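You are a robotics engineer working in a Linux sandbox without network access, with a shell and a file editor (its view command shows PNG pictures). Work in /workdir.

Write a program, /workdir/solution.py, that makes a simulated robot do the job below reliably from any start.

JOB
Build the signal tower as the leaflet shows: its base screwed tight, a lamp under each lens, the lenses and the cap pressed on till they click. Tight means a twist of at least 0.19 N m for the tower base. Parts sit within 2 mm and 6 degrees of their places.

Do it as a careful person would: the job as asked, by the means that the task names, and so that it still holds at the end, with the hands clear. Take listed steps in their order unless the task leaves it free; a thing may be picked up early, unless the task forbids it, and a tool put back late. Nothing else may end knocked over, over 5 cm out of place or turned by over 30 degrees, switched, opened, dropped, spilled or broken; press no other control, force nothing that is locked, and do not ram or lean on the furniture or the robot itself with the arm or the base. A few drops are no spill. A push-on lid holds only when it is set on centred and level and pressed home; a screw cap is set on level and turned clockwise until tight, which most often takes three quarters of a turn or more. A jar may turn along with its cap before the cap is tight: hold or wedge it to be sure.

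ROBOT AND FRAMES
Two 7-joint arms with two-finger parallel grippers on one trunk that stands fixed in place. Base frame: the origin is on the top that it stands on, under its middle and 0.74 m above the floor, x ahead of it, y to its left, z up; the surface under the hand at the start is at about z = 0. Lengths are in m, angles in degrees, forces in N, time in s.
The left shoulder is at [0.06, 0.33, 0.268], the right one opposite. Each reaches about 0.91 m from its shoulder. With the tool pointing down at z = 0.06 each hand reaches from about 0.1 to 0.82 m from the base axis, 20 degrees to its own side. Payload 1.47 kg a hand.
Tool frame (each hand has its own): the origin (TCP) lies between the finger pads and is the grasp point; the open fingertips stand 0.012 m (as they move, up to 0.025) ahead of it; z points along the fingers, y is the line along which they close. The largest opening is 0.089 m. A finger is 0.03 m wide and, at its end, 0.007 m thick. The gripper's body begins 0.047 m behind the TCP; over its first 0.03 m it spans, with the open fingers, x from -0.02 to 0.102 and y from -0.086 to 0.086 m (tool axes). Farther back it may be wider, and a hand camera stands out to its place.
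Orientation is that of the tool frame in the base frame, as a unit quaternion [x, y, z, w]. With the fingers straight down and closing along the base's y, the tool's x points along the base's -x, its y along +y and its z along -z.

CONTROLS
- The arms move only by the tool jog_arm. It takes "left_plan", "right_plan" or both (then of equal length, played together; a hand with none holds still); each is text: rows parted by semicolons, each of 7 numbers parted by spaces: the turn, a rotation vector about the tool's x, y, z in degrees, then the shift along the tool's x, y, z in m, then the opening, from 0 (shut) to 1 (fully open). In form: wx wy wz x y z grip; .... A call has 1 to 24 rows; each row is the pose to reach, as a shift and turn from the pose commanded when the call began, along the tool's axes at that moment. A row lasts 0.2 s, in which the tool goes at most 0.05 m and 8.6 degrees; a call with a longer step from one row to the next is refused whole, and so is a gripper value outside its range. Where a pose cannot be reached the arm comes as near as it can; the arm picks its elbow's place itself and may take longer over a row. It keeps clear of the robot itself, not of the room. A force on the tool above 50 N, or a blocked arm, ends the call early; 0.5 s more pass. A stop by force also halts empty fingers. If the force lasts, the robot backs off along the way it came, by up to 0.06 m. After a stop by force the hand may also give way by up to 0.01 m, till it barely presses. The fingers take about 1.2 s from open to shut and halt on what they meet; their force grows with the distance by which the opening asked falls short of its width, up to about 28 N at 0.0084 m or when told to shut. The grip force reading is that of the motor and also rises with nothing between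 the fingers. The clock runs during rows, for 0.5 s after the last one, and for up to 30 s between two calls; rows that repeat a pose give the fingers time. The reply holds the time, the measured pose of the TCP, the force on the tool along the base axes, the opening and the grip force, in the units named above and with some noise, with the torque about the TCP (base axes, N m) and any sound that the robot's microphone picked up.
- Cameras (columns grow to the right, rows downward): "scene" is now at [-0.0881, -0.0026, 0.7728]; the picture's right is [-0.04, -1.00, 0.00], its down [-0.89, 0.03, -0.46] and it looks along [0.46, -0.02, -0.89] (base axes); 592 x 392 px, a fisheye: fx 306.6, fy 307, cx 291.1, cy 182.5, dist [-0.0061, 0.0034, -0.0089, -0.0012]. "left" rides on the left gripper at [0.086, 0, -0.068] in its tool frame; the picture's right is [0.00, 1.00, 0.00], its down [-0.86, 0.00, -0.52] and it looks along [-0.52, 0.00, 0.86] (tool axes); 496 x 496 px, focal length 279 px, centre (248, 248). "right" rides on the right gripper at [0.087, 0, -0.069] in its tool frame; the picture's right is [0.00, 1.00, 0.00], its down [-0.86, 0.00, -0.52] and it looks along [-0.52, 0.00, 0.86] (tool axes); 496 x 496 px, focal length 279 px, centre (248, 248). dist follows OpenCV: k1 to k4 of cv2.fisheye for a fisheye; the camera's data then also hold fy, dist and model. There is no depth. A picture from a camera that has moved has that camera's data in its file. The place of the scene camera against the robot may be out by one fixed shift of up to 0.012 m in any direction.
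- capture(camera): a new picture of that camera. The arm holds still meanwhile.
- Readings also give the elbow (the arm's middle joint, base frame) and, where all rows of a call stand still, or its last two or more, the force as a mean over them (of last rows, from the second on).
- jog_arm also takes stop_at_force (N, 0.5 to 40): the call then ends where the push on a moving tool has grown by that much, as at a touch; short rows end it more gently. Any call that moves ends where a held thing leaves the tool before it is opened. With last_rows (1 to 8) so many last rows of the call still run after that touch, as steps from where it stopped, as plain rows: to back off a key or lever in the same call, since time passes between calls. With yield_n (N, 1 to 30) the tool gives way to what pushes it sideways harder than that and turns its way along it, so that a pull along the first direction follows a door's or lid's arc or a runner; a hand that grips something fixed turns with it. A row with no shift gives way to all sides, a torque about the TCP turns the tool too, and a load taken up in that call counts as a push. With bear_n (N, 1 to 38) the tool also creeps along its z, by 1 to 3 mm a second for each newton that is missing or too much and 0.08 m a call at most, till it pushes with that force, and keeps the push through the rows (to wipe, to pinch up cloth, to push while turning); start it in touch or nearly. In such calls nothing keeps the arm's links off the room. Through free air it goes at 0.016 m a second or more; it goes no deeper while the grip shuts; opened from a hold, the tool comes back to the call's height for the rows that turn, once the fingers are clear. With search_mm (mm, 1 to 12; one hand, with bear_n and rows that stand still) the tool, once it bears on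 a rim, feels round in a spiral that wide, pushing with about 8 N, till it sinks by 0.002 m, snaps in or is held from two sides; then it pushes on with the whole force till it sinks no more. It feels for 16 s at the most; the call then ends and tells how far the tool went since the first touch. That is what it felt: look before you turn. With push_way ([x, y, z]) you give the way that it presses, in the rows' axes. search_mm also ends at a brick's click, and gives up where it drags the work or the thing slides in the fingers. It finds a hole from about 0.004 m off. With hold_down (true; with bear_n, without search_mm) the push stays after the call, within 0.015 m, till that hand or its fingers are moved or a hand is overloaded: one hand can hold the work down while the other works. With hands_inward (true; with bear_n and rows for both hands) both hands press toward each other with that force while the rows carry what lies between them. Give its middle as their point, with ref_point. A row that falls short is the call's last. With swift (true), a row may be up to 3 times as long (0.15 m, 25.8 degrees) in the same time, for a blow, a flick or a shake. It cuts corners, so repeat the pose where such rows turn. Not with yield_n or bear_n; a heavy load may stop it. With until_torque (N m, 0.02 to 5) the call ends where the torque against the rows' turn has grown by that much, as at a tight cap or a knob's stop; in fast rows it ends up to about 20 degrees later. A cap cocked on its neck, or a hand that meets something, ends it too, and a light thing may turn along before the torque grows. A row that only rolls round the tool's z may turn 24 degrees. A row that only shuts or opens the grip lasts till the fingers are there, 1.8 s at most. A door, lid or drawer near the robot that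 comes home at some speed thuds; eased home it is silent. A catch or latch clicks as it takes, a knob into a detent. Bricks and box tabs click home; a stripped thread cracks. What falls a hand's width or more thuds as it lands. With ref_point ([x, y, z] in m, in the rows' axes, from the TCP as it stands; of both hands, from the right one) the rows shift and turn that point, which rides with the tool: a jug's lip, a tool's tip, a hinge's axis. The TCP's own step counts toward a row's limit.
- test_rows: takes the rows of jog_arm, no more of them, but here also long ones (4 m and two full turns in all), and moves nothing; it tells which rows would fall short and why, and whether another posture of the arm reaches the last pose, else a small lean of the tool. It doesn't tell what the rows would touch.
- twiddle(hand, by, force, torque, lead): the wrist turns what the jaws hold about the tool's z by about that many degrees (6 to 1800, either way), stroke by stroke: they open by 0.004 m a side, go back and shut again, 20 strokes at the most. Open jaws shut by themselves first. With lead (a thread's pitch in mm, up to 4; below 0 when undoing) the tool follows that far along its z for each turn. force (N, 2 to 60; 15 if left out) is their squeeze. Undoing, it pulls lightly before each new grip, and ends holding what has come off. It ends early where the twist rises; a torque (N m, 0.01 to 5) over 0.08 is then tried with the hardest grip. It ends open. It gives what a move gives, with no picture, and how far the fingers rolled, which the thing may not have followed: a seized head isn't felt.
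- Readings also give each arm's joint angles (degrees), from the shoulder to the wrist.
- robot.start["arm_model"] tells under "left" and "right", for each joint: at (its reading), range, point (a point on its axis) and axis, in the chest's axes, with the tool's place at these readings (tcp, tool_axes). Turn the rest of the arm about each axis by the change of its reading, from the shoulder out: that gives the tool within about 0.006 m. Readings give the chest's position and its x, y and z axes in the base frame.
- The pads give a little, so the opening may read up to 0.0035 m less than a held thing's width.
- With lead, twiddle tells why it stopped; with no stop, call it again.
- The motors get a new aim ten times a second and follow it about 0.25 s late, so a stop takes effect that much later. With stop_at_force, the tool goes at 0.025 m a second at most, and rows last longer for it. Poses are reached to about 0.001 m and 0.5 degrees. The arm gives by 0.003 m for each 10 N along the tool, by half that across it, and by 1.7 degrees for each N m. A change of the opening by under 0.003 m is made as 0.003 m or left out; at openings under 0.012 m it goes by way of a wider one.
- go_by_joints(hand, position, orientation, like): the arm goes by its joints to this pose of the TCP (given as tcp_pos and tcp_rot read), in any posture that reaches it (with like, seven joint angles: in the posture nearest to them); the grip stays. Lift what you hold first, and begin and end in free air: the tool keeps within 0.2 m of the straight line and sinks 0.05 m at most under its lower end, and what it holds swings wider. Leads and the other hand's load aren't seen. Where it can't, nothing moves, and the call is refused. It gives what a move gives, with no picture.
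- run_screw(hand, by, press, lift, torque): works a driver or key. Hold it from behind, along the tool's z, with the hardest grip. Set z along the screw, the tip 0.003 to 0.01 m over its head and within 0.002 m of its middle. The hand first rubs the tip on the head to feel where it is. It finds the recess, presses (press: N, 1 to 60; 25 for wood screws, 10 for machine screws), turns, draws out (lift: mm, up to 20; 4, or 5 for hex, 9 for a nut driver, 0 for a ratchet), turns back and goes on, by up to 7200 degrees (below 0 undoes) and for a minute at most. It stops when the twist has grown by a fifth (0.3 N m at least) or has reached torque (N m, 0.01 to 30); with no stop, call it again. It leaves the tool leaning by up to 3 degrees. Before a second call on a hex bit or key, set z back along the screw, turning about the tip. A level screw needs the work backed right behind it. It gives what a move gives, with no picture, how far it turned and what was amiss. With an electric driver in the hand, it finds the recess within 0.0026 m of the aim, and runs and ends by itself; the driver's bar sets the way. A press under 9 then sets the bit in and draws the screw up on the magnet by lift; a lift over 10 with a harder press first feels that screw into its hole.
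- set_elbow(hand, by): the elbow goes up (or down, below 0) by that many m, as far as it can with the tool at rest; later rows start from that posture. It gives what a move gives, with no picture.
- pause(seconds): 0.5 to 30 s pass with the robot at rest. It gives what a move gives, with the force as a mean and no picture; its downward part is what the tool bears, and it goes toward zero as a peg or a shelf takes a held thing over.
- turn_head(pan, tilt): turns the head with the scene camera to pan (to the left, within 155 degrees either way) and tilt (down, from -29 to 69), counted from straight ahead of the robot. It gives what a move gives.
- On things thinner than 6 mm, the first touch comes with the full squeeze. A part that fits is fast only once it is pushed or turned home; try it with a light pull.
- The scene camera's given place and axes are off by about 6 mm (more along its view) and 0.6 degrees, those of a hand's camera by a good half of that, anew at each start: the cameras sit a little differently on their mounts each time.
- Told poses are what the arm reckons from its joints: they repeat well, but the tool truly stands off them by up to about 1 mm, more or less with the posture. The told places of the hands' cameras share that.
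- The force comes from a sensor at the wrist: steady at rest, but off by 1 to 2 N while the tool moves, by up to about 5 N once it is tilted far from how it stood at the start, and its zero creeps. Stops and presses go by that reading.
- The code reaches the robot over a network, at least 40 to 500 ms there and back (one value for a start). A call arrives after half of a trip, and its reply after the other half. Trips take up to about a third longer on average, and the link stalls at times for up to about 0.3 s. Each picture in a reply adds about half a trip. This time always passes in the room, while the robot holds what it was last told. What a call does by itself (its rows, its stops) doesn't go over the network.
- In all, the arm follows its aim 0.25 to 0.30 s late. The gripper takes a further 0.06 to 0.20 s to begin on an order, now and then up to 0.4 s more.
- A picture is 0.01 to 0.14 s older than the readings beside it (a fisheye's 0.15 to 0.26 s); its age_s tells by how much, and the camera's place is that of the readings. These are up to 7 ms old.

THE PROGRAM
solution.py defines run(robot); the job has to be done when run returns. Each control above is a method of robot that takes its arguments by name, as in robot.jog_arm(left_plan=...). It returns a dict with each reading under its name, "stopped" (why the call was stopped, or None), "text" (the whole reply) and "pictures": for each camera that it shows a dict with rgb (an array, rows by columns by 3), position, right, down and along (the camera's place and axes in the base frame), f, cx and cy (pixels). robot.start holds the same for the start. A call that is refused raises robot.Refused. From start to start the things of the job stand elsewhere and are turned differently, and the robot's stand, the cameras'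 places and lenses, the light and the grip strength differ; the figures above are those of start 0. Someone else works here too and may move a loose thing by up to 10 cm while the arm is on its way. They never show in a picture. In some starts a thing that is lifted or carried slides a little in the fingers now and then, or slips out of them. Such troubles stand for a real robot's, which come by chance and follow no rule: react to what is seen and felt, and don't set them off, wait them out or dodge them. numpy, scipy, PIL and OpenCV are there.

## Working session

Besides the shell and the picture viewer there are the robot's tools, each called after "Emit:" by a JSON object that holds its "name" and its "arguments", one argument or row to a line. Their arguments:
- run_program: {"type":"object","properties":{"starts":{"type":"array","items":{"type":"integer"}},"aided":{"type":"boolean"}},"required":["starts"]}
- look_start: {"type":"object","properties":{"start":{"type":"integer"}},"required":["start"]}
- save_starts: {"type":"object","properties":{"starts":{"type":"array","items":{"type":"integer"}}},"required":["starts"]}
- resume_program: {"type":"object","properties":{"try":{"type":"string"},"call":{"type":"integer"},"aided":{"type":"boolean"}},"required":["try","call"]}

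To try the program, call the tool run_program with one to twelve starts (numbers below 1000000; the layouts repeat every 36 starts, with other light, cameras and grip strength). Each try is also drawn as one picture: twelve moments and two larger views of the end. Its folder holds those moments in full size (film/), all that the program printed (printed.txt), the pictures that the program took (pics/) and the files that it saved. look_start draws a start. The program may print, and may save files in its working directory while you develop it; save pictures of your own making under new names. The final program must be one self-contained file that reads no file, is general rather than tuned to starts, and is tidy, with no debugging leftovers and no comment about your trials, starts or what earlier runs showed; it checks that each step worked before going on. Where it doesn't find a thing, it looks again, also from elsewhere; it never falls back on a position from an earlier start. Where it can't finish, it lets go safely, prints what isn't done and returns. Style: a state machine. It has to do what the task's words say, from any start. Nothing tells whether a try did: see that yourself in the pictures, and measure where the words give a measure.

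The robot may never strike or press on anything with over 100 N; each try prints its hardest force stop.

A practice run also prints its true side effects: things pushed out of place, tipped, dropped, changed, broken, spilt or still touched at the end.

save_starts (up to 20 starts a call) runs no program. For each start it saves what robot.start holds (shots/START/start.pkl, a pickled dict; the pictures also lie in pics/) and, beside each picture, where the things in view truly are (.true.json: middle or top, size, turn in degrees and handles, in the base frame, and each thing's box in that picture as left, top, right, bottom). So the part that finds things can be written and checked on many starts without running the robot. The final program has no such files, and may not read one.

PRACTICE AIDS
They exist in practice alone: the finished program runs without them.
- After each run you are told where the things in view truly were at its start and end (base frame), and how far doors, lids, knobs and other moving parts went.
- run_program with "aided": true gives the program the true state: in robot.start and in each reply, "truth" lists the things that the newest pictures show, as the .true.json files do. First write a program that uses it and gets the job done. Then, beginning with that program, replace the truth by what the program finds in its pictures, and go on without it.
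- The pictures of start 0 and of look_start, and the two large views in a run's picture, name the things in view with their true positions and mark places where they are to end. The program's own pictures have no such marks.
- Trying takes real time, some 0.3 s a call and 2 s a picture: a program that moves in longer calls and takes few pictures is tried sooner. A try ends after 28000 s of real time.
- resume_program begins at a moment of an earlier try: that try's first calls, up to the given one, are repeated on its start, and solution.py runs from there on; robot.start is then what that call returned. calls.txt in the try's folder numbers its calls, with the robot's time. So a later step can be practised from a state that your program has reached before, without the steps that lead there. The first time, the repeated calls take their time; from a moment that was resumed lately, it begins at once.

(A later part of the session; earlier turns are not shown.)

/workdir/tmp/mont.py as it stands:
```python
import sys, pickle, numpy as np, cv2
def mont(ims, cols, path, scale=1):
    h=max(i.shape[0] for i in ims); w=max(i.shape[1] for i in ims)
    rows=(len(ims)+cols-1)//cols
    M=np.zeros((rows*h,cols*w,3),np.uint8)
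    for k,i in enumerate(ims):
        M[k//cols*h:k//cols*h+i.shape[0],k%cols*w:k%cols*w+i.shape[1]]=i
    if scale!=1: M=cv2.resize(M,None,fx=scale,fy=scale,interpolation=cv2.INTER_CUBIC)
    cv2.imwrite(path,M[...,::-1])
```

```bash
cd /workdir && wc -l src/*.py && ls runs | tail -30
```

```text
   99 src/dev.py
  582 src/job.py
  245 src/motion.py
  179 src/room.py
  677 src/vision.py
 1782 total
034_start2
034_start22
034_start32
034_start35
034_start4
034_start8
035_start36
035_start39
035_start41
035_start42
035_start43
035_start45
035_start46
035_start47
035_start48
035_start50
035_start51
035_start52
036_start47
036_start53
036_start54
036_start55
036_start56
036_start57
036_start59
036_start60
036_start62
036_start63
036_start64
036_start65
```

```bash
cd /workdir && cat src/vision.py
```

```text
"""Builds the signal tower: base, four times a lamp and a lens, then the cap.

Lengths are in m, angles in degrees, forces in N; places are in the robot's base frame.
"""
from dataclasses import astuple, dataclass, field, replace
from enum import Enum, auto
from itertools import permutations

import cv2
import numpy as np
from scipy import ndimage
from scipy.optimize import least_squares
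from scipy.spatial.transform import Rotation

# ---------------------------------------------------------------------------- the kit

LEAFLET = ("base", "lamp", "green", "lamp", "blue", "lamp", "orange", "lamp", "red", "cap")

UP = np.array([0.0, 0.0, 1.0])
PLATE_HALF, PLATE_TOP, STUD_RADIUS, STUD_TOP = 0.070, 0.014, 0.009, 0.034
BASE_SEAT, BASE_LOOSE, THREAD_PITCH = 0.020, 0.028, 0.0025
BOLT_CIRCLE, BOLT_RADIUS, BOLT_TOP = 0.0764, 0.0047, 0.016
RING_RADIUS, SPIGOT, SOCKET_DEPTH = 0.0091, 0.006, 0.010
TRAY_FLOOR, TRAY_RIM, TRAY_SIDES = 0.004, 0.013, (0.17, 0.25)

# What a pixel shows.
WOOD, YELLOW, DARK, GREY, WHITE, GREEN, BLUE, RED, ORANGE, UNSEEN = range(10)
LENS_COLOURS = {GREEN: "green", BLUE: "blue", RED: "red", ORANGE: "orange"}

# How well each sort of pixel (columns, as above) agrees with each surface of a part (rows).
NOTHING, BLACK, WALL, PLAIN, LEDS, METAL, MIXED = range(7)
AGREEMENT = np.float32([
    [0, 0, 0, 0, 0, 0, 0, 0, 0, 0],
    [-0.8, -1.2, 1, 0.8, -0.5, -0.5, -0.5, -0.5, -0.5, 0],
    [-0.2, -0.2, 0.6, 0.3, -1, 1, 1, 1, 1, 0],
    [-0.7, -2, -0.5, 0.7, 1, -1, -1, -1, -1, 0],
    [0, -0.1, -0.3, 0.4, 0.6, -1, -1, -1, -0.3, 0],
    [-0.1, -0.1, 0.3, 0.9, 0.6, -1, -1, -1, -0.3, 0],
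    [0.8, 0.8, 0.6, 0.6, 0.3, -0.5, -0.5, -0.5, 0.3, 0]])


@dataclass(frozen=True)
class Shape:
    """A round part; each section is (from, to, radius, side, lower face, upper face)."""
    height: float
    radius: float
    sections: tuple
    mark: tuple             # height and radius of the circles by which it is measured, the top one first
    grip_depth: float       # how far the fingertips reach down from its top


SHAPES = {
    "base": Shape(0.040, 0.025, ((0, 0.034, 0.025, WALL, BLACK, BLACK),
                                 (0.034, 0.040, 0.021, BLACK, BLACK, BLACK)),
                  ((0.0402, RING_RADIUS),), 0.026),
    "lens": Shape(0.044, 0.025, ((0, 0.033, 0.025, WALL, WALL, BLACK),
                                 (0.033, 0.038, 0.025, BLACK, BLACK, BLACK),
                                 (0.038, 0.044, 0.021, BLACK, BLACK, BLACK)),
                  ((0.0442, RING_RADIUS),), 0.030),
    "lamp": Shape(0.032, 0.009, ((0, 0.010, 0.0065, METAL, METAL, METAL),
                                 (0.010, 0.029, 0.009, LEDS, PLAIN, PLAIN),
                                 (0.029, 0.032, 0.0085, PLAIN, PLAIN, PLAIN)),
                  ((0.0303, 0.0089), (0.011, 0.0089)), 0.016),
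    "cap": Shape(0.020, 0.025, ((0, 0.020, 0.025, METAL, PLAIN, PLAIN),),
                 ((0.0180, 0.0238), (0.0, 0.025)), 0.013),
}


def heading(angle):
    """The level unit vector at this azimuth."""
    return np.array([np.cos(np.radians(angle)), np.sin(np.radians(angle)), 0.0])


def azimuth(vector):
    return float(np.degrees(np.arctan2(vector[1], vector[0])))


def wrap(angle):
    return (angle + 180.0) % 360.0 - 180.0


def apart(a, b):
    """The level distance between two places."""
    return float(np.hypot(a[0] - b[0], a[1] - b[1]))


def circle(centre, radius, axis=UP, count=48):
    a = np.cross(axis, [1.0, 0, 0] if abs(axis[0]) < 0.7 else [0, 1.0, 0])
    a /= np.linalg.norm(a)
    turn = np.linspace(0, 2 * np.pi, count, endpoint=False)[:, None]
    return centre + radius * (np.cos(turn) * a + np.sin(turn) * np.cross(axis, a))


def rings(centre, *radii):
    return np.vstack([circle(centre, radius, count=24) for radius in radii])


@dataclass(eq=False)
class Part:
    kind: str
    centre: np.ndarray
    axis: np.ndarray = field(default_factory=UP.copy)       # from its bottom to its top
    quality: float = 1.0
    wall: np.ndarray = field(default_factory=lambda: np.zeros(10))      # pixels seen of each sort

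    @property
    def family(self):
        return self.kind if self.kind in ("lamp", "cap") else "socket"

    @property
    def shape(self):
        return SHAPES.get(self.kind, SHAPES["lens"])

    @property
    def upright(self):
        return self.axis[2] > 0.7

    @property
    def lying(self):
        return abs(self.axis[2]) <= 0.7

    @property
    def half_height(self):
        return self.shape.radius if self.lying else self.shape.height / 2

    @property
    def top(self):
        """Its highest point over its middle."""
        return self.centre + self.half_height * UP

    def at(self, height):
        """The point on its axis at this height above its own bottom."""
        return self.centre + self.axis * (height - self.shape.height / 2)

    def moved(self, centre, axis=None):
        return Part(self.kind, np.array(centre, float), self.axis if axis is None else axis,
                    self.quality, self.wall)

    def identify(self, wall):
        """Takes its kind from what was seen of its wall; its top stays where it is."""
        top = self.top
        self.wall, self.kind = wall, wall_kind(wall)
        self.centre = top - self.half_height * UP

    def outline(self):
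        return np.vstack([circle(self.at(height), section[2], self.axis, 24)
                          for section in self.shape.sections for height in section[:2]])

    def mark(self, wider=0.0):
        return np.vstack([circle(self.at(height), radius + wider, self.axis) for height, radius in self.shape.mark])


@dataclass
class Foot:
    centre: np.ndarray      # on the table, under the stud
    turn: float
    seen: dict = None       # the pixels of the bolts by which it was found

    def corners(self, radius, z):
        return np.array([self.centre + radius * heading(self.turn + 45 + 90 * k) + z * UP
                         for k in range(4)])

    def bolts(self):
        return self.corners(BOLT_CIRCLE, BOLT_TOP)

    def plate(self):
        return self.corners(PLATE_HALF * np.sqrt(2), PLATE_TOP)


# ---------------------------------------------------------------------------- pictures

PEDESTALS = {"left": np.array([0.06, 0.33, 0.0]), "right": np.array([0.06, -0.33, 0.0])}
PEDESTAL_RADIUS, TRUNK_RADIUS = 0.066, 0.062
FINGER_ROW, PALM_ROW, HELD_ROW = 268, 425, 235
STATIONS = 72               # at so many places an edge is traced
LEAST_AGREEMENT = 0.45

MOUNT_SPREAD = np.array([0.003, 0.003, 0.007, 0.006, 0.006, 0.006])     # shift in m, turn in radians
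WOOD_TINT = np.float32([1.0, 0.79, 0.57])

# Mixes of red, green and blue in which an edge stands out.
BRIGHTNESS = np.float32([0.33, 0.33, 0.33])
NEUTRALITY = np.float32([-0.5, 0.0, 1.0])
BRASS = np.float32([0.7, 0.3, -0.4])


def balance(rgb):
    """Takes the camera's colour cast out, with the table's wood as the measure."""
    image = rgb.astype(np.float32) + 1
    tint = (image / image[..., :1])[:FINGER_ROW:2, ::2].reshape(-1, 3)
    wood = (np.abs(tint - WOOD_TINT) < [1, 0.13, 0.17]).all(axis=1)
    if wood.sum() > 1000:
        image *= np.clip(WOOD_TINT / np.median(tint[wood], axis=0), 0.88, 1.12)
    return image


def classify(image):
    """Sorts the pixels by colour, with the table's own brightness as the measure."""
    image = cv2.GaussianBlur(image, (0, 0), 0.6)
    r, g, b = image.transpose(2, 0, 1)
    top = image.max(axis=2)
    saturation = 1 - image.min(axis=2) / top
    warm = (saturation > 0.3) & (r >= g) & (g > 0.66 * r) & (g > b)
    light = top / (np.percentile(r[warm], 60) if warm.sum() > 2000 else 165.0)
    neutral = saturation < 0.26
    tests = [(light < 0.16, DARK),
             (g > 1.25 * np.maximum(r, b), GREEN),
             ((b > 1.5 * r) & (b > 1.25 * g), BLUE),
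             ((g < 0.36 * r) & (b < 0.45 * r), RED),
             ((light < 0.3) | ((light < 0.45) & (saturation < 0.45)), DARK),
             ((g < 0.66 * r) & (b < 0.36 * r), ORANGE),
             (neutral & (light < 0.72), GREY),
             (neutral, WHITE),
             (b < 0.37 * r, YELLOW)]
    return np.select(*zip(*tests), WOOD).astype(np.uint8)


class View:
    """A hand camera's picture, with the camera's place corrected for how it sits on its mount."""

    def __init__(self, picture, mount, gap, holding=False):
        self.picture = picture
        self.rgb = balance(np.asarray(picture["rgb"]))
        self.f = picture["f"]
        self.middle = np.array([picture["cx"], picture["cy"]]) - 0.5
        axes = np.column_stack([picture["right"], picture["down"], picture["along"]])
        self.told_axes = Rotation.from_matrix(axes).as_matrix()
        self.set_mount(mount)
        rows, columns = np.indices(self.rgb.shape[:2])
        aside = np.abs(columns - self.middle[0])
        self.hand = (rows > PALM_ROW) | ((rows > FINGER_ROW) & (aside > self.f * gap / 0.28 - 8))
        if holding:
            self.hand |= (rows > HELD_ROW) & (aside < self.f * gap / 0.2 + 10)
        self.sorts = classify(self.rgb)

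    def set_mount(self, mount):
        self.origin = self.picture["position"] + self.told_axes @ mount[:3]
        self.axes = self.told_axes @ Rotation.from_rotvec(mount[3:]).as_matrix()

    def project(self, points):
        local = (np.asarray(points) - self.origin) @ self.axes
        return local[..., :2] / np.maximum(local[..., 2:], 0.01) * self.f + self.middle

    def locate(self, pixels, z):
        """Where the rays through these pixels meet the level plane at z."""
        flat = (np.asarray(pixels, float) - self.middle) / self.f
        rays = np.concatenate([flat, np.ones_like(flat[..., :1])], axis=-1) @ self.axes.T
        return self.origin + rays * (z - self.origin[2]) / np.minimum(rays[..., 2:], -0.05)

    def scale(self, point):
        """Pixels per metre at this point."""
        return self.f / max((point - self.origin) @ self.axes[:, 2], 0.01)

    def shows(self, points):
        """For each point, whether it lies in the picture and clear of the hand."""
        u, v = np.round(self.project(points)).astype(int).T
        rows, columns = self.hand.shape
        inside = (u > 1) & (u < columns - 2) & (v > 1) & (v < rows - 2)
        return inside & ~self.hand[v.clip(0, rows - 1), u.clip(0, columns - 1)]

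    def sample(self, image, points):
        u, v = np.moveaxis(self.project(points), -1, 0)
        return ndimage.map_coordinates(image, [v, u], order=0, mode="nearest")

    def share(self, sorts, points):
        """The share of the shown points whose pixels are of these sorts."""
        points = points[self.shows(points)]
        return np.isin(self.sample(self.sorts, points), sorts).mean() if len(points) else 0.0

    def cover(self, points, grow=0):
        """The pixels within the hull of these points."""
        mask = np.zeros(self.hand.shape, np.uint8)
        points = points[(points - self.origin) @ self.axes[:, 2] > 0.015]
        if len(points):
            fill_hull(mask, self.project(points), 1)
        return (cv2.dilate(mask, disc(grow)) if grow else mask) > 0


def on_table(places):
    """Whether these places lie where the hands work."""
    return (np.abs(places[..., 0] - 0.29) < 0.31) & (np.abs(places[..., 1]) < 0.66)


def disc(radius):
    size = 2 * int(round(radius)) + 1
    return cv2.getStructuringElement(cv2.MORPH_ELLIPSE, (size, size))


def fill_hull(image, pixels, value):
    hull = cv2.convexHull(np.round(np.clip(pixels, -5000, 5000) * 16).astype(np.int32))
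    cv2.fillConvexPoly(image, hull, int(value), shift=4)


def column(centre, radius, top):
    """Points that span an upright cylinder on the table."""
    foot = np.array([centre[0], centre[1], 0.0])
    return np.vstack([circle(foot + z * UP, radius) for z in np.linspace(0, top, 6)])


# ---------------------------------------------------------------------------- fine measures

def trace(view, points, colour, reach, ridge=False):
    """Finds the edge (or thin line) of a convex figure near where its points project.

    Returns the edge's pixels and its outward normals.
    """
    hull = cv2.convexHull(view.project(points).astype(np.float32))[:, 0].astype(float)
    hull = np.vstack([hull, hull[:1]])
    along = np.r_[0, np.cumsum(np.linalg.norm(np.diff(hull, axis=0), axis=1))]
    stations = np.linspace(0, along[-1], STATIONS, endpoint=False)
    guess = np.column_stack([np.interp(stations, along, hull[:, k]) for k in range(2)])
    tangents = np.roll(guess, -1, axis=0) - np.roll(guess, 1, axis=0)
    normals = tangents[:, ::-1] * [1, -1] / (np.linalg.norm(tangents, axis=1)[:, None] + 1e-9)
    normals *= np.sign(np.sum(normals * (guess - guess.mean(axis=0))))

    step, pad = 0.2, 20
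    offsets = np.arange(-int(reach / step) - pad, int(reach / step) + pad + 1) * step
    u, v = np.moveaxis(guess[:, None] + normals[:, None] * offsets[:, None], -1, 0)
    profiles = ndimage.map_coordinates(view.rgb @ colour, [v, u], order=1, cval=np.nan)
    width = max(0.8, along[-1] / 100) if ridge else 0.8
    response = -ndimage.gaussian_filter1d(profiles, width / step, axis=1, order=2 if ridge else 1)
    response = np.nan_to_num(response[:, pad:-pad], nan=0.0)
    best = response.argmax(axis=1)
    strength = response.max(axis=1)
    good = (best > 0) & (best < response.shape[1] - 1) & (strength > 0.3 * np.median(strength))
    return (guess + normals * offsets[best + pad][:, None])[good], normals[good]


def misfit(view, points, edge):
    """How far each traced pixel lies outside the figure that these points span."""
    pixels, normals = edge
    return np.sum(pixels * normals, axis=1) - (normals @ view.project(points).T).max(axis=1)


def fit_figure(view, figure, start, colour, ridge=False):
    """Fits figure(parameters) to its edge; returns them and the share of the edge that agrees."""
    values = np.array(start, float)
    for reach in (5.0, 3.0, 2.0):
        edge = trace(view, figure(values), colour, reach, ridge)
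        if len(edge[0]) < 15:
            return values, 0.0
        values = least_squares(lambda trial: misfit(view, figure(trial), edge), values, loss="cauchy",
                               f_scale=reach / 5, x_scale=0.001, max_nfev=20).x
    points = figure(values)
    return values, np.sum(np.abs(misfit(view, points, edge)) < 0.5 + 0.0003 * view.scale(points[0])) / STATIONS


def shows_face(view, part):
    """Whether the picture has the colour of the part's top face where that would be."""
    height, radius = part.shape.mark[0]
    if part.family == "socket":
        return view.share((DARK, GREY), rings(part.at(height), 0.013, 0.017)) > 0.8
    return view.share((GREY, WHITE), rings(part.at(height), 0.25 * radius, 0.7 * radius)) > 0.8


def fit_part(view, part, ways):
    """The part, shifted along these two ways to fit its brass ring or its outline in the picture.

    Its quality is the share of that edge which agrees.
    """
    def placed(v):
        return part.moved(part.centre + v[:2] @ ways)

    socket = part.family == "socket"
< truncated lines 365-370 >
...re(view, part):
    """The part's place at its present height."""
    found = fit_part(view, part, np.eye(3)[:2])
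    return found if shows_face(view, found) else replace(found, quality=0.0)


def best_of(parts):
    return max(parts, key=lambda part: part.quality)


def find_slide(view, part):
    """How far an upright part has slid down in the fingers; none if the picture doesn't tell."""
    found = best_of(fit_part(view, part.moved(part.centre - slide * UP), np.array([UP, view.axes[:, 0]]))
                    for slide in np.arange(-0.002, 0.0141, 0.002))
    return part.centre[2] - found.centre[2] if found.quality > LEAST_AGREEMENT else 0.0


def find_bolts(view):
    """The places of the small bright discs on a dark ground."""
    grey = cv2.GaussianBlur(view.rgb @ BRIGHTNESS, (0, 0), 0.8)
    size = BOLT_RADIUS * view.f / (view.origin[2] - BOLT_TOP)
    ground = cv2.morphologyEx(grey, cv2.MORPH_OPEN, disc(1.7 * size + 1))
    spots = (grey > 1.4 * ground + 6) & np.isin(view.sorts, (DARK, GREY, WHITE, WOOD)) & ~view.hand
    _, _, boxes, middles = cv2.connectedComponentsWithStats(spots.astype(np.uint8))
    bolts = []
    for box, middle in zip(boxes[1:], middles[1:]):
        place = view.locate(middle, BOLT_TOP)
        expected = cv2.contourArea(view.project(circle(place, BOLT_RADIUS)).astype(np.float32))
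        if (0.4 * expected < box[4] < 2.2 * expected + 20 and on_table(place)
                and view.shows(rings(place, 1.3 * BOLT_RADIUS)).all()
                and view.share((DARK, GREY), rings(place, 2.1 * BOLT_RADIUS)) > 0.7):
            values, agreement = fit_figure(view, lambda v: circle(np.r_[v[:2], BOLT_TOP], v[2]),
                                           np.r_[place[:2], BOLT_RADIUS], BRIGHTNESS)
            if agreement > 0.6:
                bolts.append(np.r_[values[:2], BOLT_TOP])
    return bolts


def find_foot(view):
    """The foot, by the bolts in the corners of its dark plate; None if it isn't seen."""
    bolts = find_bolts(view)
    best, best_score = None, 0.0
    for a, b in permutations(bolts, 2):
        side = apart(a, b)
        if abs(side / (BOLT_CIRCLE * np.sqrt(2)) - 1) > 0.09:
            continue
        turn = azimuth(b - a)
        foot = Foot((a + b) / 2 * [1, 1, 0] + side / 2 * heading(turn + 90), turn)
        foot.seen = {number: view.project(bolt) for bolt in bolts
                     for number, corner in enumerate(foot.corners(side / np.sqrt(2), BOLT_TOP))
                     if apart(bolt, corner) < 0.005}
        darkness = view.share((DARK, GREY), rings(foot.centre + PLATE_TOP * UP, 0.045, 0.062))
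        printed = view.share((WHITE,), rings(foot.centre, 1.5 * PLATE_HALF)) > 0.5
        score = len(foot.seen) + darkness
        if darkness > (0.5 if len(foot.seen) > 2 else 0.7) and score > best_score and not printed:
            best, best_score = foot, score
    if not best:
        return None

    def errors(v):
        corners = view.project(Foot(np.r_[v[:2], 0], v[2]).bolts())
        return np.concatenate([corners[number] - pixel for number, pixel in best.seen.items()])

    v = least_squares(errors, np.r_[best.centre[:2], best.turn], x_scale=[0.001, 0.001, 1]).x
    return Foot(np.r_[v[:2], 0], v[2], best.seen)


def calibrate(views):
    """How the camera sits on its mount, from several views of the foot's bolts.

    Returns the correction and the foot, or None if the views don't agree.
    """
    feet = [find_foot(view) for view in views]
    if sum(foot is not None for foot in feet) < 3:
        return None
    first = next(foot for foot in feet if foot)
    sightings = []
    for view, foot in zip(views, feet):
        if foot:
            quarters = round((foot.turn - first.turn) / 90)
            sightings += [(view, (number + quarters) % 4, pixel) for number, pixel in foot.seen.items()]

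    def errors(v):
        for view in views:
            view.set_mount(v[:6])
        bolts = Foot(np.r_[v[6:8], 0], v[8]).bolts()
        misses = [view.project(bolts[number]) - pixel for view, number, pixel in sightings]
        return np.r_[np.concatenate(misses), 0.3 * v[:6] / MOUNT_SPREAD]

    fit = least_squares(errors, np.r_[np.zeros(6), first.centre[:2], first.turn], loss="soft_l1",
                        f_scale=0.5, x_scale=np.r_[MOUNT_SPREAD, 0.003, 0.003, 1])
    if np.sqrt(np.mean(fit.fun[:-6] ** 2)) > 0.9:
        return None
    return fit.x[:6], Foot(np.r_[fit.x[6:8], 0], fit.x[8])


# ---------------------------------------------------------------------------- finding parts

def draw(view, part, margin=0):
    """The part's surfaces as this view would show them, and the drawing's top left pixel."""
    height = (view.origin - part.at(0)) @ part.axis
    rims = [(view.project(circle(part.at(s[0]), s[2], part.axis, 24)),
             view.project(circle(part.at(s[1]), s[2], part.axis, 24)), s) for s in part.shape.sections]
    pixels = np.vstack([np.vstack(rim[:2]) for rim in rims])
    corner = np.floor(pixels.min(axis=0)).astype(int) - margin
    size = np.minimum(np.ceil(pixels.max(axis=0)).astype(int) + margin + 1 - corner, 300)
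    image = np.zeros(size[::-1], np.uint8)
    for low, high, section in sorted(rims, key=lambda rim: -abs(sum(rim[2][:2]) / 2 - height)):
        fill_hull(image, np.vstack([low, high]) - corner, section[3])
        if height > section[1]:
            fill_hull(image, high - corner, section[5])
        elif height < section[0]:
            fill_hull(image, low - corner, section[4])
    if part.family == "socket" and height > part.shape.height:
        ring = circle(part.at(part.shape.height), RING_RADIUS + 0.001, part.axis, 24)
        fill_hull(image, view.project(ring) - corner, MIXED)
    return image, corner


def window(image, corner, size, blank):
    """A cut from the image, filled up with blank where it runs over the border."""
    return cv2.warpAffine(image, np.float32([[1, 0, -corner[0]], [0, 1, -corner[1]]]),
                          (int(size[0]), int(size[1])), flags=cv2.INTER_NEAREST, borderValue=blank)


def match(view, sorts, part, reach):
    """Slides the part's drawing over the picture; returns the part where it agrees best.

    Its quality is the agreeing area, with that of its own end face as 1.
    """
    drawing, corner = draw(view, part)
    patch = window(sorts, corner - reach, np.array(drawing.shape[::-1]) + 2 * reach, UNSEEN)
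    scores = sum(cv2.matchTemplate(AGREEMENT[surface][patch], np.float32(drawing == surface),
                                   cv2.TM_CCORR) for surface in np.unique(drawing) if surface)
    _, score, _, shift = cv2.minMaxLoc(scores)
    found = part.moved(view.locate(view.project(part.centre) + shift - reach, part.centre[2]))
    found.quality = score / (np.pi * (part.shape.radius * view.scale(found.centre)) ** 2)
    return found


def find_circles(view, image, z, edges, hidden, least):
    """The middles of level circles at this height, best first, each with a score up to 1.

    Each edge is a radius, negative where the image is darker inside it than outside.
    """
    step = 0.001
    reach = int(1.3 * max(view.origin[2] - z, 0.05) / step)
    corner = np.r_[view.origin[:2] - reach * step, z]
    span = np.float32([[0, 0], [1, 0], [1, 1], [0, 1]]) * 20 + reach
    warp = cv2.getPerspectiveTransform(
        span, view.project(corner + np.c_[span, np.zeros(4)] * step).astype(np.float32))
    flags = cv2.INTER_LINEAR | cv2.WARP_INVERSE_MAP
    level = cv2.GaussianBlur(cv2.warpPerspective(image, warp, (2 * reach,) * 2, flags=flags), (0, 0), 0.8)
    shown = cv2.warpPerspective(np.uint8(~hidden), warp, (2 * reach,) * 2, flags=flags)
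    slopes = np.gradient(level)
    weight = cv2.erode(shown, disc(2)) / np.sqrt(slopes[0] ** 2 + slopes[1] ** 2 + 0.03 ** 2)

    half = int(np.abs(edges).max() / step) + 3
    offsets = np.mgrid[-half:half + 1, -half:half + 1]
    distance = np.hypot(*offsets) + 1e-6
    rims = [np.exp(-((distance - abs(edge) / step) / 0.8) ** 2) for edge in edges]
    inward = -sum(np.sign(edge) * rim / rim.sum() for edge, rim in zip(edges, rims)) / len(edges)
    scores = sum(cv2.filter2D(slope * weight, -1, np.float32(inward * offset / distance))
                 for slope, offset in zip(slopes, offsets))
    peaks = np.argwhere((scores > least) & (scores == cv2.dilate(scores, np.ones((15, 15)))))
    return sorted(((scores[row, col], corner + np.array([col, row, 0]) * step) for row, col in peaks),
                  key=lambda found: -found[0])


def find_tops(view, sample, hidden):
    """Upright parts like the sample and at its height, by their round tops."""
    red, _, blue = np.log(view.rgb + 20).transpose(2, 0, 1)
    height, radius = sample.shape.mark[0]
    if sample.family == "socket":
        image, edges = red, (0.0016 - radius, 0.0016 + radius)
    else:
        image, edges = blue - 0.7 * red, (radius,)
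    least = {"socket": 0.45, "cap": 0.55, "lamp": 0.76}[sample.family]
    parts = [Part(sample.kind, sample.centre + top - sample.at(height), quality=score)
             for score, top in find_circles(view, image, sample.at(height)[2], edges, hidden, least)]
    return [part for part in parts if shows_face(view, part)
            and view.share((WHITE,), rings(part.at(height), part.shape.radius + 0.006)) < 0.4]


def find_upright(view, hidden):
    """The parts that stand upright on the table or on a tray."""
    parts = []
    for kind in ("lens", "cap", "lamp"):
        for part in find_tops(view, Part(kind, (TRAY_FLOOR + SHAPES[kind].height) / 2 * UP), hidden):
            if all(apart(part.centre, other.centre) > other.shape.radius + 0.005 for other in parts):
                parts.append(part)
    return parts


def spot(view, part, within):
    """The measured place of an upright part that is expected within this distance, or None."""
    near = [measure(view, found) for found in find_tops(view, part, view.hand)
            if apart(found.centre, part.centre) < within]
    return next((found for found in near if found.quality > LEAST_AGREEMENT), None)


def triangulate(above, aslant, part, within):
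    """Like spot, with a second view that gives the part's height too."""
    first = spot(above, part, within)
    if not first:
        return None
    height = part.shape.mark[0][0]
    top = first.at(height)
    ray = (top - above.origin) / (top - above.origin)[2]
    second = best_of(measure(aslant, first.moved(first.centre + rise * ray))
                     for rise in np.arange(-0.010, 0.0141, 0.002))
    pixels = np.r_[above.project(top), aslant.project(second.at(height))]
    fit = least_squares(lambda point: np.r_[above.project(point), aslant.project(point)] - pixels, top, x_scale=0.001)
    if second.quality < LEAST_AGREEMENT or np.abs(fit.fun).max() > 4:
        return None
    return replace(second, centre=first.centre - top + fit.x)


def fit_fallen(view, sorts, kind, pixel):
    """The fallen part of this kind that best explains the picture round a pixel."""
    def attempt(axis):
        part = Part(kind, np.zeros(3), axis)
        part.centre = view.locate(pixel, TRAY_FLOOR / 2 + part.half_height)
        return match(view, sorts, part, int(0.015 * view.scale(part.centre)) + 2)

    part = best_of(attempt(heading(angle)) for angle in range(0, 360, 20))
    part = best_of(match(view, sorts, part.moved(part.centre, heading(azimuth(part.axis) + turn)), 3)
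                   for turn in range(-16, 17, 4))
    return best_of([part, attempt(-UP)])


def stands_free(view, sorts, part):
    """Whether the part is seen whole, with mostly table or tray round it."""
    if not view.shows(part.outline()).all():
        return False
    size = view.scale(part.centre)
    halo = view.cover(part.outline(), 0.012 * size) & ~view.cover(part.outline(), 0.004 * size)
    around = sorts[halo & (sorts != UNSEEN)]
    return len(around) > 0.5 * halo.sum() and np.isin(around, (WOOD, YELLOW)).mean() > 0.8


def find_fallen(view, sorts):
    """The parts that lie on their sides or stand on their heads."""
    parts = []
    searches = (("lens", (DARK, GREEN, BLUE, RED, ORANGE), 0.016),
                ("cap", (GREY, WHITE), 0.012), ("lamp", (GREY, WHITE), 0.007))
    for kind, own, radius in searches:
        size = radius * view.f / view.origin[2]
        share = cv2.GaussianBlur(np.float32(np.isin(sorts, own)), (0, 0), 0.6 * size)
        share *= cv2.blur(np.float32(np.isin(sorts, own)), (int(8 * size),) * 2) < 0.35
        for _ in range(4):
            _, peak, _, pixel = cv2.minMaxLoc(share)
            if peak < 0.35:
                break
            cv2.circle(share, pixel, int(3 * size), 0, -1)
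            part = fit_fallen(view, sorts, kind, pixel)
            if part.quality > (0.5 if kind == "lamp" else 0.25) and stands_free(view, sorts, part):
                parts.append(part)
                sorts[view.cover(part.outline(), 3)] = UNSEEN
    return parts


def find_parts(view, fixtures, foot):
    """All loose parts that the view shows; fixtures are the outlines of known other things."""
    rows, columns = np.indices(view.hand.shape)
    places = view.locate(np.dstack([columns, rows]), 0.02)
    hidden = view.hand | ~on_table(places)
    hidden |= np.linalg.norm(places - view.origin, axis=2) > 1.5 * view.origin[2]
    for outline in fixtures:
        hidden |= view.cover(outline, 2)
    parts = find_upright(view, hidden)

    sorts = view.sorts.copy()
    if foot:
        sorts[view.cover(foot.plate(), 3) & np.isin(sorts, (DARK, GREY))] = WOOD
        for bolt in foot.bolts():
            hidden |= view.cover(circle(bolt, BOLT_RADIUS + 0.003), 1)
    for part in parts:
        hidden |= view.cover(part.outline(), 0.004 * view.scale(part.centre))
    sorts[hidden] = UNSEEN
    parts += find_fallen(view, sorts)

    for part in parts:
        if part.family == "socket":
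            part.identify(see_wall(view, part, [other for other in parts if other is not part]))
    return parts


def see_wall(view, part, others):
    """The area in square millimetres that the view shows of each sort on the part's wall."""
    sorts = np.where(view.hand, UNSEEN, view.sorts).astype(np.uint8)
    for other in others:
        if np.linalg.norm(other.centre - view.origin) < np.linalg.norm(part.centre - view.origin):
            sorts[view.cover(other.outline(), 2)] = UNSEEN
    drawing, corner = draw(view, part)
    size = 0.001 * view.scale(part.centre)
    wall = cv2.erode(np.uint8(drawing == WALL), disc(1.5 * size), borderValue=0) > 0
    counts = np.bincount(window(sorts, corner, drawing.shape[::-1], UNSEEN)[wall], minlength=10)
    return counts / size ** 2


def wall_kind(wall):
    """Tells the base and the lenses apart by what is seen of their wall; "lens" if too little."""
    sort = max(LENS_COLOURS, key=lambda s: wall[s] * (2 if s == RED else 1))
    seen = wall[:UNSEEN].sum()
    if wall[sort] > max(25, 0.25 * seen):
        return LENS_COLOURS[sort]
    return "base" if seen > 120 else "lens"
```

```bash
cd /workdir && sed -n 360,375p src/vision.py; cat src/room.py; cat tmp/t15.py; cat tmp/lv.py
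```

```text
    """
    def placed(v):
        return part.moved(part.centre + v[:2] @ ways)

    socket = part.family == "socket"
    values, agreement = fit_figure(view, lambda v: placed(v).mark(v[2]), np.zeros(3),
                                   BRASS if socket else NEUTRALITY, ridge=socket)
    return replace(placed(values), quality=agreement if abs(values[2]) < 0.0015 else 0.0)


def measure(view, part):
    """The part's place at its present height."""
    found = fit_part(view, part, np.eye(3)[:2])
    return found if shows_face(view, found) else replace(found, quality=0.0)




# ---------------------------------------------------------------------------- the room

CELL, MAP_CORNER, MAP_SIZE = 0.002, np.array([-0.12, -0.72]), (720, 420)
LEAFLET_WIDTH, LEAFLET_DEPTH, LEAFLET_HEIGHT = 0.42, 0.193, 0.265
CLUTTER_HEIGHT = 0.12
MARGINS = {0.003: 100.0, 0.008: 20.0, 0.016: 6.0, 0.028: 2.0}       # what it costs to come this near


def cells(points):
    """The map's column and row under each point."""
    return (np.asarray(points)[..., :2] - MAP_CORNER) / CELL


def lookup(grid, points):
    columns, rows = np.moveaxis(np.round(cells(points)).astype(int), -1, 0)
    return grid[rows.clip(0, MAP_SIZE[0] - 1), columns.clip(0, MAP_SIZE[1] - 1)]


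def footprint(points):
    mask = np.zeros(MAP_SIZE, np.uint8)
    fill_hull(mask, cells(points), 1)
    return mask > 0


class Room:
    """What is known of the table: the foot, the tower on it, the loose parts and all else."""

    def __init__(self):
        self.foot = None
        self.tower = []
        self.parts = []
        rows, columns = np.indices(MAP_SIZE)
        self.places = np.dstack([columns * CELL + MAP_CORNER[0], rows * CELL + MAP_CORNER[1], 0 * rows])
        self.sorts = np.full(MAP_SIZE, UNSEEN, np.uint8)
        self.leaflet = None
        self.yellow = np.zeros(MAP_SIZE, np.uint8)
        self.slant = np.full(MAP_SIZE, 1.2)         # how far from straight down each cell was seen
        self.trays = np.zeros(MAP_SIZE, np.float32)
        self.fixed_heights = np.zeros(MAP_SIZE, np.float32)

    def on_tower(self, kinds):
        """The last of these parts, where it sits once all of them are built on the foot."""
        socket = BASE_SEAT + SPIGOT
        for kind in kinds:
            height = SHAPES.get(kind, SHAPES["lens"]).height
            bottom = socket - (SOCKET_DEPTH if kind == "lamp" else SPIGOT)
            if kind != "lamp":
                socket = bottom + height
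        return Part(kinds[-1], self.foot.centre + (bottom + height / 2) * UP)

    def tower_top(self):
        return self.on_tower(self.tower).top[2] if self.tower else STUD_TOP

    def ground(self, point):
        """The height of what a part at this place stands on."""
        if self.foot and lookup(footprint(self.foot.plate()), point):
            return PLATE_TOP
        return TRAY_FLOOR if lookup(self.trays, point) else 0.0

    def fixtures(self):
        """The outlines of the things that aren't loose parts."""
        outlines = [column((0, 0), TRUNK_RADIUS, 0.25)]
        outlines += [column(pedestal, PEDESTAL_RADIUS, 0.25) for pedestal in PEDESTALS.values()]
        if self.foot:
            outlines.append(column(self.foot.centre, 0.028 if self.tower else 0.012, self.tower_top()))
        if self.leaflet is not None:
            outlines.append(self.leaflet)
        return outlines

    def chart(self, views):
        """Enters the leaflet and other big things that these views show."""
        places = self.places.reshape(-1, 3)
        for view in views:
            shown = view.shows(places) & (np.linalg.norm(places - view.origin, axis=1) < 1.6 * view.origin[2])
            sorts = np.where(shown, view.sample(view.sorts, places), UNSEEN).reshape(MAP_SIZE)
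            news = (self.sorts == UNSEEN) | np.isin(sorts, (WOOD, YELLOW))
            self.sorts[news] = sorts[news]
        self.fixed_heights[:] = 0
        self.chart_leaflet()
        odd = ~np.isin(self.sorts, (WOOD, YELLOW, UNSEEN)) & (self.fixed_heights == 0)
        odd &= ~np.isin(self.sorts, (DARK, GREY)) & (self.places[..., 0] > 0.15)
        odd = cv2.morphologyEx(np.uint8(odd), cv2.MORPH_CLOSE, disc(0.006 / CELL))
        self.fixed_heights[cv2.morphologyEx(odd, cv2.MORPH_OPEN, disc(0.035 / CELL)) > 0] = CLUTTER_HEIGHT
        self.fixed_heights[footprint(column((0, 0), TRUNK_RADIUS, 0))] = 0.8
        for pedestal in PEDESTALS.values():
            self.fixed_heights[footprint(column(pedestal, PEDESTAL_RADIUS, 0))] = 0.35

    def chart_trays(self, view):
        """Enters the trays' floors and rims, going by the steepest view of each cell."""
        places = (self.places + TRAY_RIM / 2 * UP).reshape(-1, 3)
        slant = np.hypot(*(places - view.origin).T[:2]).reshape(MAP_SIZE) / view.origin[2]
        doubtful = (view.sorts == WOOD) & (view.rgb[..., 2] < 0.48 * view.rgb[..., 0])      # sheen or shadow
        sorts = view.sample(np.where(doubtful, UNSEEN, view.sorts), places).reshape(MAP_SIZE)
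        news = (np.isin(sorts, (WOOD, YELLOW)) & view.shows(places).reshape(MAP_SIZE)
                & (slant < np.maximum(self.slant, 0.45)))
        self.yellow[news], self.slant[news] = sorts[news] == YELLOW, slant[news]
        yellow = cv2.morphologyEx(self.yellow, cv2.MORPH_OPEN, disc(1))
        trays = np.zeros(MAP_SIZE, np.uint8)
        for contour in cv2.findContours(yellow, cv2.RETR_EXTERNAL, cv2.CHAIN_APPROX_SIMPLE)[0]:
            if cv2.contourArea(contour) * CELL ** 2 > 0.008:
                middle, sides, angle = cv2.minAreaRect(contour)
                sides = [min(TRAY_SIDES, key=lambda known: abs(known - side * CELL)) / CELL for side in sides]
                fill_hull(trays, cv2.boxPoints((middle, sides, angle)), 1)
        self.trays = np.float32(np.where(cv2.erode(trays, disc(0.008 / CELL)), TRAY_FLOOR, TRAY_RIM * trays))

    def chart_leaflet(self):
        """The leaflet leans back from a long white edge ahead of the robot."""
        width, band = int(LEAFLET_WIDTH / CELL), 10
        whiteness = np.float32(self.sorts == WHITE) - np.isin(self.sorts, (WOOD, YELLOW))
        pattern = np.float32(np.hstack([-np.ones((width, band)), np.ones((width, band))]))
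        _, score, _, (col, row) = cv2.minMaxLoc(cv2.matchTemplate(whiteness, pattern, cv2.TM_CCORR))
        if score < 0.2 * pattern.size:
            return
        corner = self.places[row, col + band] - [0.004, 0.012, 0]
        self.leaflet = corner + np.array([[t * LEAFLET_DEPTH, y, t * top] for t in np.linspace(0, 1, 8)
                                          for y in np.linspace(0, LEAFLET_WIDTH + 0.024, 12)
                                          for top in (0, LEAFLET_HEIGHT)])
        under = footprint(self.leaflet)
        rise = (self.places[..., 0] - corner[0]) * LEAFLET_HEIGHT / LEAFLET_DEPTH
        self.fixed_heights[under] = np.maximum(rise[under], 0.015)

    def note(self, view):
        """Takes in what a view shows of the trays, the foot and the loose parts; returns the parts seen."""
        self.chart_trays(view)
        self.foot = find_foot(view) or self.foot
        seen = find_parts(view, self.fixtures(), self.foot)
        kept = []
        for old in self.parts:
            same = [part for part in seen if apart(part.centre, old.centre)
                    < 0.7 * (part.shape.radius + old.shape.radius)]
            if same and same[0].family == old.family == "socket":
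                same[0].identify(same[0].wall + old.wall)
            face = rings(old.top if old.upright else old.centre, 0.3 * old.shape.radius, 0.7 * old.shape.radius)
            gone = view.shows(face).all() and view.share((WOOD, YELLOW), face) > 0.9
            if not same and not gone:
                kept.append(old)
        for part in seen:
            top = self.ground(part.centre) + 2 * part.half_height
            part.centre = view.locate(view.project(part.top), top) - part.half_height * UP
        self.parts = kept + seen
        return seen

    def forget(self, part):
        self.parts = [other for other in self.parts if apart(other.centre, part.centre) > part.shape.radius]

    def heights(self, without=None, tower=True):
        """The height of what stands on each cell of the map."""
        heights = np.maximum(self.fixed_heights, self.trays)
        things = [(part.outline(), part.top[2] + 0.003) for part in self.parts if part is not without]
        if self.foot:
            things.append((self.foot.plate(), BOLT_TOP + 0.002))
            things.append((column(self.foot.centre, 0.033, 0), BASE_SEAT))
            if tower:
                things.append((column(self.foot.centre, 0.026, 0), self.tower_top()))
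        for outline, top in things:
            under = footprint(outline)
            heights[under] = np.maximum(heights[under], top)
        if without:
            under = footprint(without.outline())
            heights[under] = np.minimum(heights[under], self.ground(without.centre))
        return heights


class Clearance:
    """Tells how near points come to the things on a map of heights."""

    def __init__(self, heights):
        self.widened = {margin: cv2.dilate(heights, disc(margin / CELL)) for margin in MARGINS}

    def depth(self, points, margin):
        """How far the points would have to rise to keep this distance from all things."""
        return float((lookup(self.widened[margin], points) - points[:, 2]).max())

    def cost(self, points):
        depths = {margin: max(self.depth(points, margin), 0.0) for margin in MARGINS}
        return (sum(MARGINS[margin] * min(depth / 0.004, 1.0) for margin, depth in depths.items())
                + 2000 * depths[min(MARGINS)])
from lv import *
import sol
rows=[]; ims=[]
for run in sys.argv[1:]:
    out=[]
    for f in sorted(glob.glob(f'/workdir/runs/{run}/v*.pkl')):
        d=pickle.load(open(f,'rb'))
        if d['state'] not in('SURVEY','SEARCH','APPROACH'): continue
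        L=[t for t in d['truth'] if t['name']=='plug-in lamp' and t['tilt']>45]
        if not L: continue
        v=lv(f); c=np.array(L[0]['centre'])
        if not v.shows(rings(c,.025)).all() or apart(c,v.origin)>.75*v.origin[2]: continue
        px=v.project(c); size=0.007*v.f/v.origin[2]
        share=cv2.GaussianBlur(np.float32(np.isin(v.sorts,(GREY,WHITE))),(0,0),0.6*size); u=px.astype(int); k=int(2*size)
        peak=share[max(u[1]-k,0):u[1]+k,max(u[0]-k,0):u[0]+k].max()
        p=fit_fallen(v,v.sorts,'lamp',px)
        got=[q for q in find_parts(v,[],None) if apart(q.centre,c)<.02]
        out.append(f"{v.scale(c)/1000:.1f}:{peak:.2f}/{p.quality:.2f}"+(("L%.0f"%azimuth(got[0].axis) if got[0].lying else "U") if got else "-"))
    print(run[4:],*out[:9])
import sys,pickle,glob; sys.path.insert(0,'/workdir/tmp')
from sol import *
from mont import mont
np.set_printoptions(suppress=True,precision=2,linewidth=220)
def lv(fn,mount=None):
    d=pickle.load(open(fn,'rb')); p=dict(d['pic']); p['rgb']=cv2.imdecode(p['rgb'],1)
    v=View(p,d['mount'] if mount is None else mount,d['gap'],d['load'] is not None); v.d=d; v.fn=fn; return v
def rv(run,n,mount=None): return lv(glob.glob(f'/workdir/runs/{run}/v{n:04d}.pkl')[0],mount)
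def show(vs,cols=4,scale=1):
    ims=[]
    for v in vs:
        im=v if isinstance(v,np.ndarray) else cv2.putText(np.array(v.picture['rgb']),v.fn.split('runs/')[1][:-4]+' '+v.d['state'],(5,15),0,0.5,(0,255,255),1)
        ims.append(im)
    mont(ims,min(cols,len(ims)),'/workdir/tmp/a.png',scale)
if __name__=='__main__':
    show([rv(sys.argv[1],int(n)) for n in sys.argv[2:]])
```

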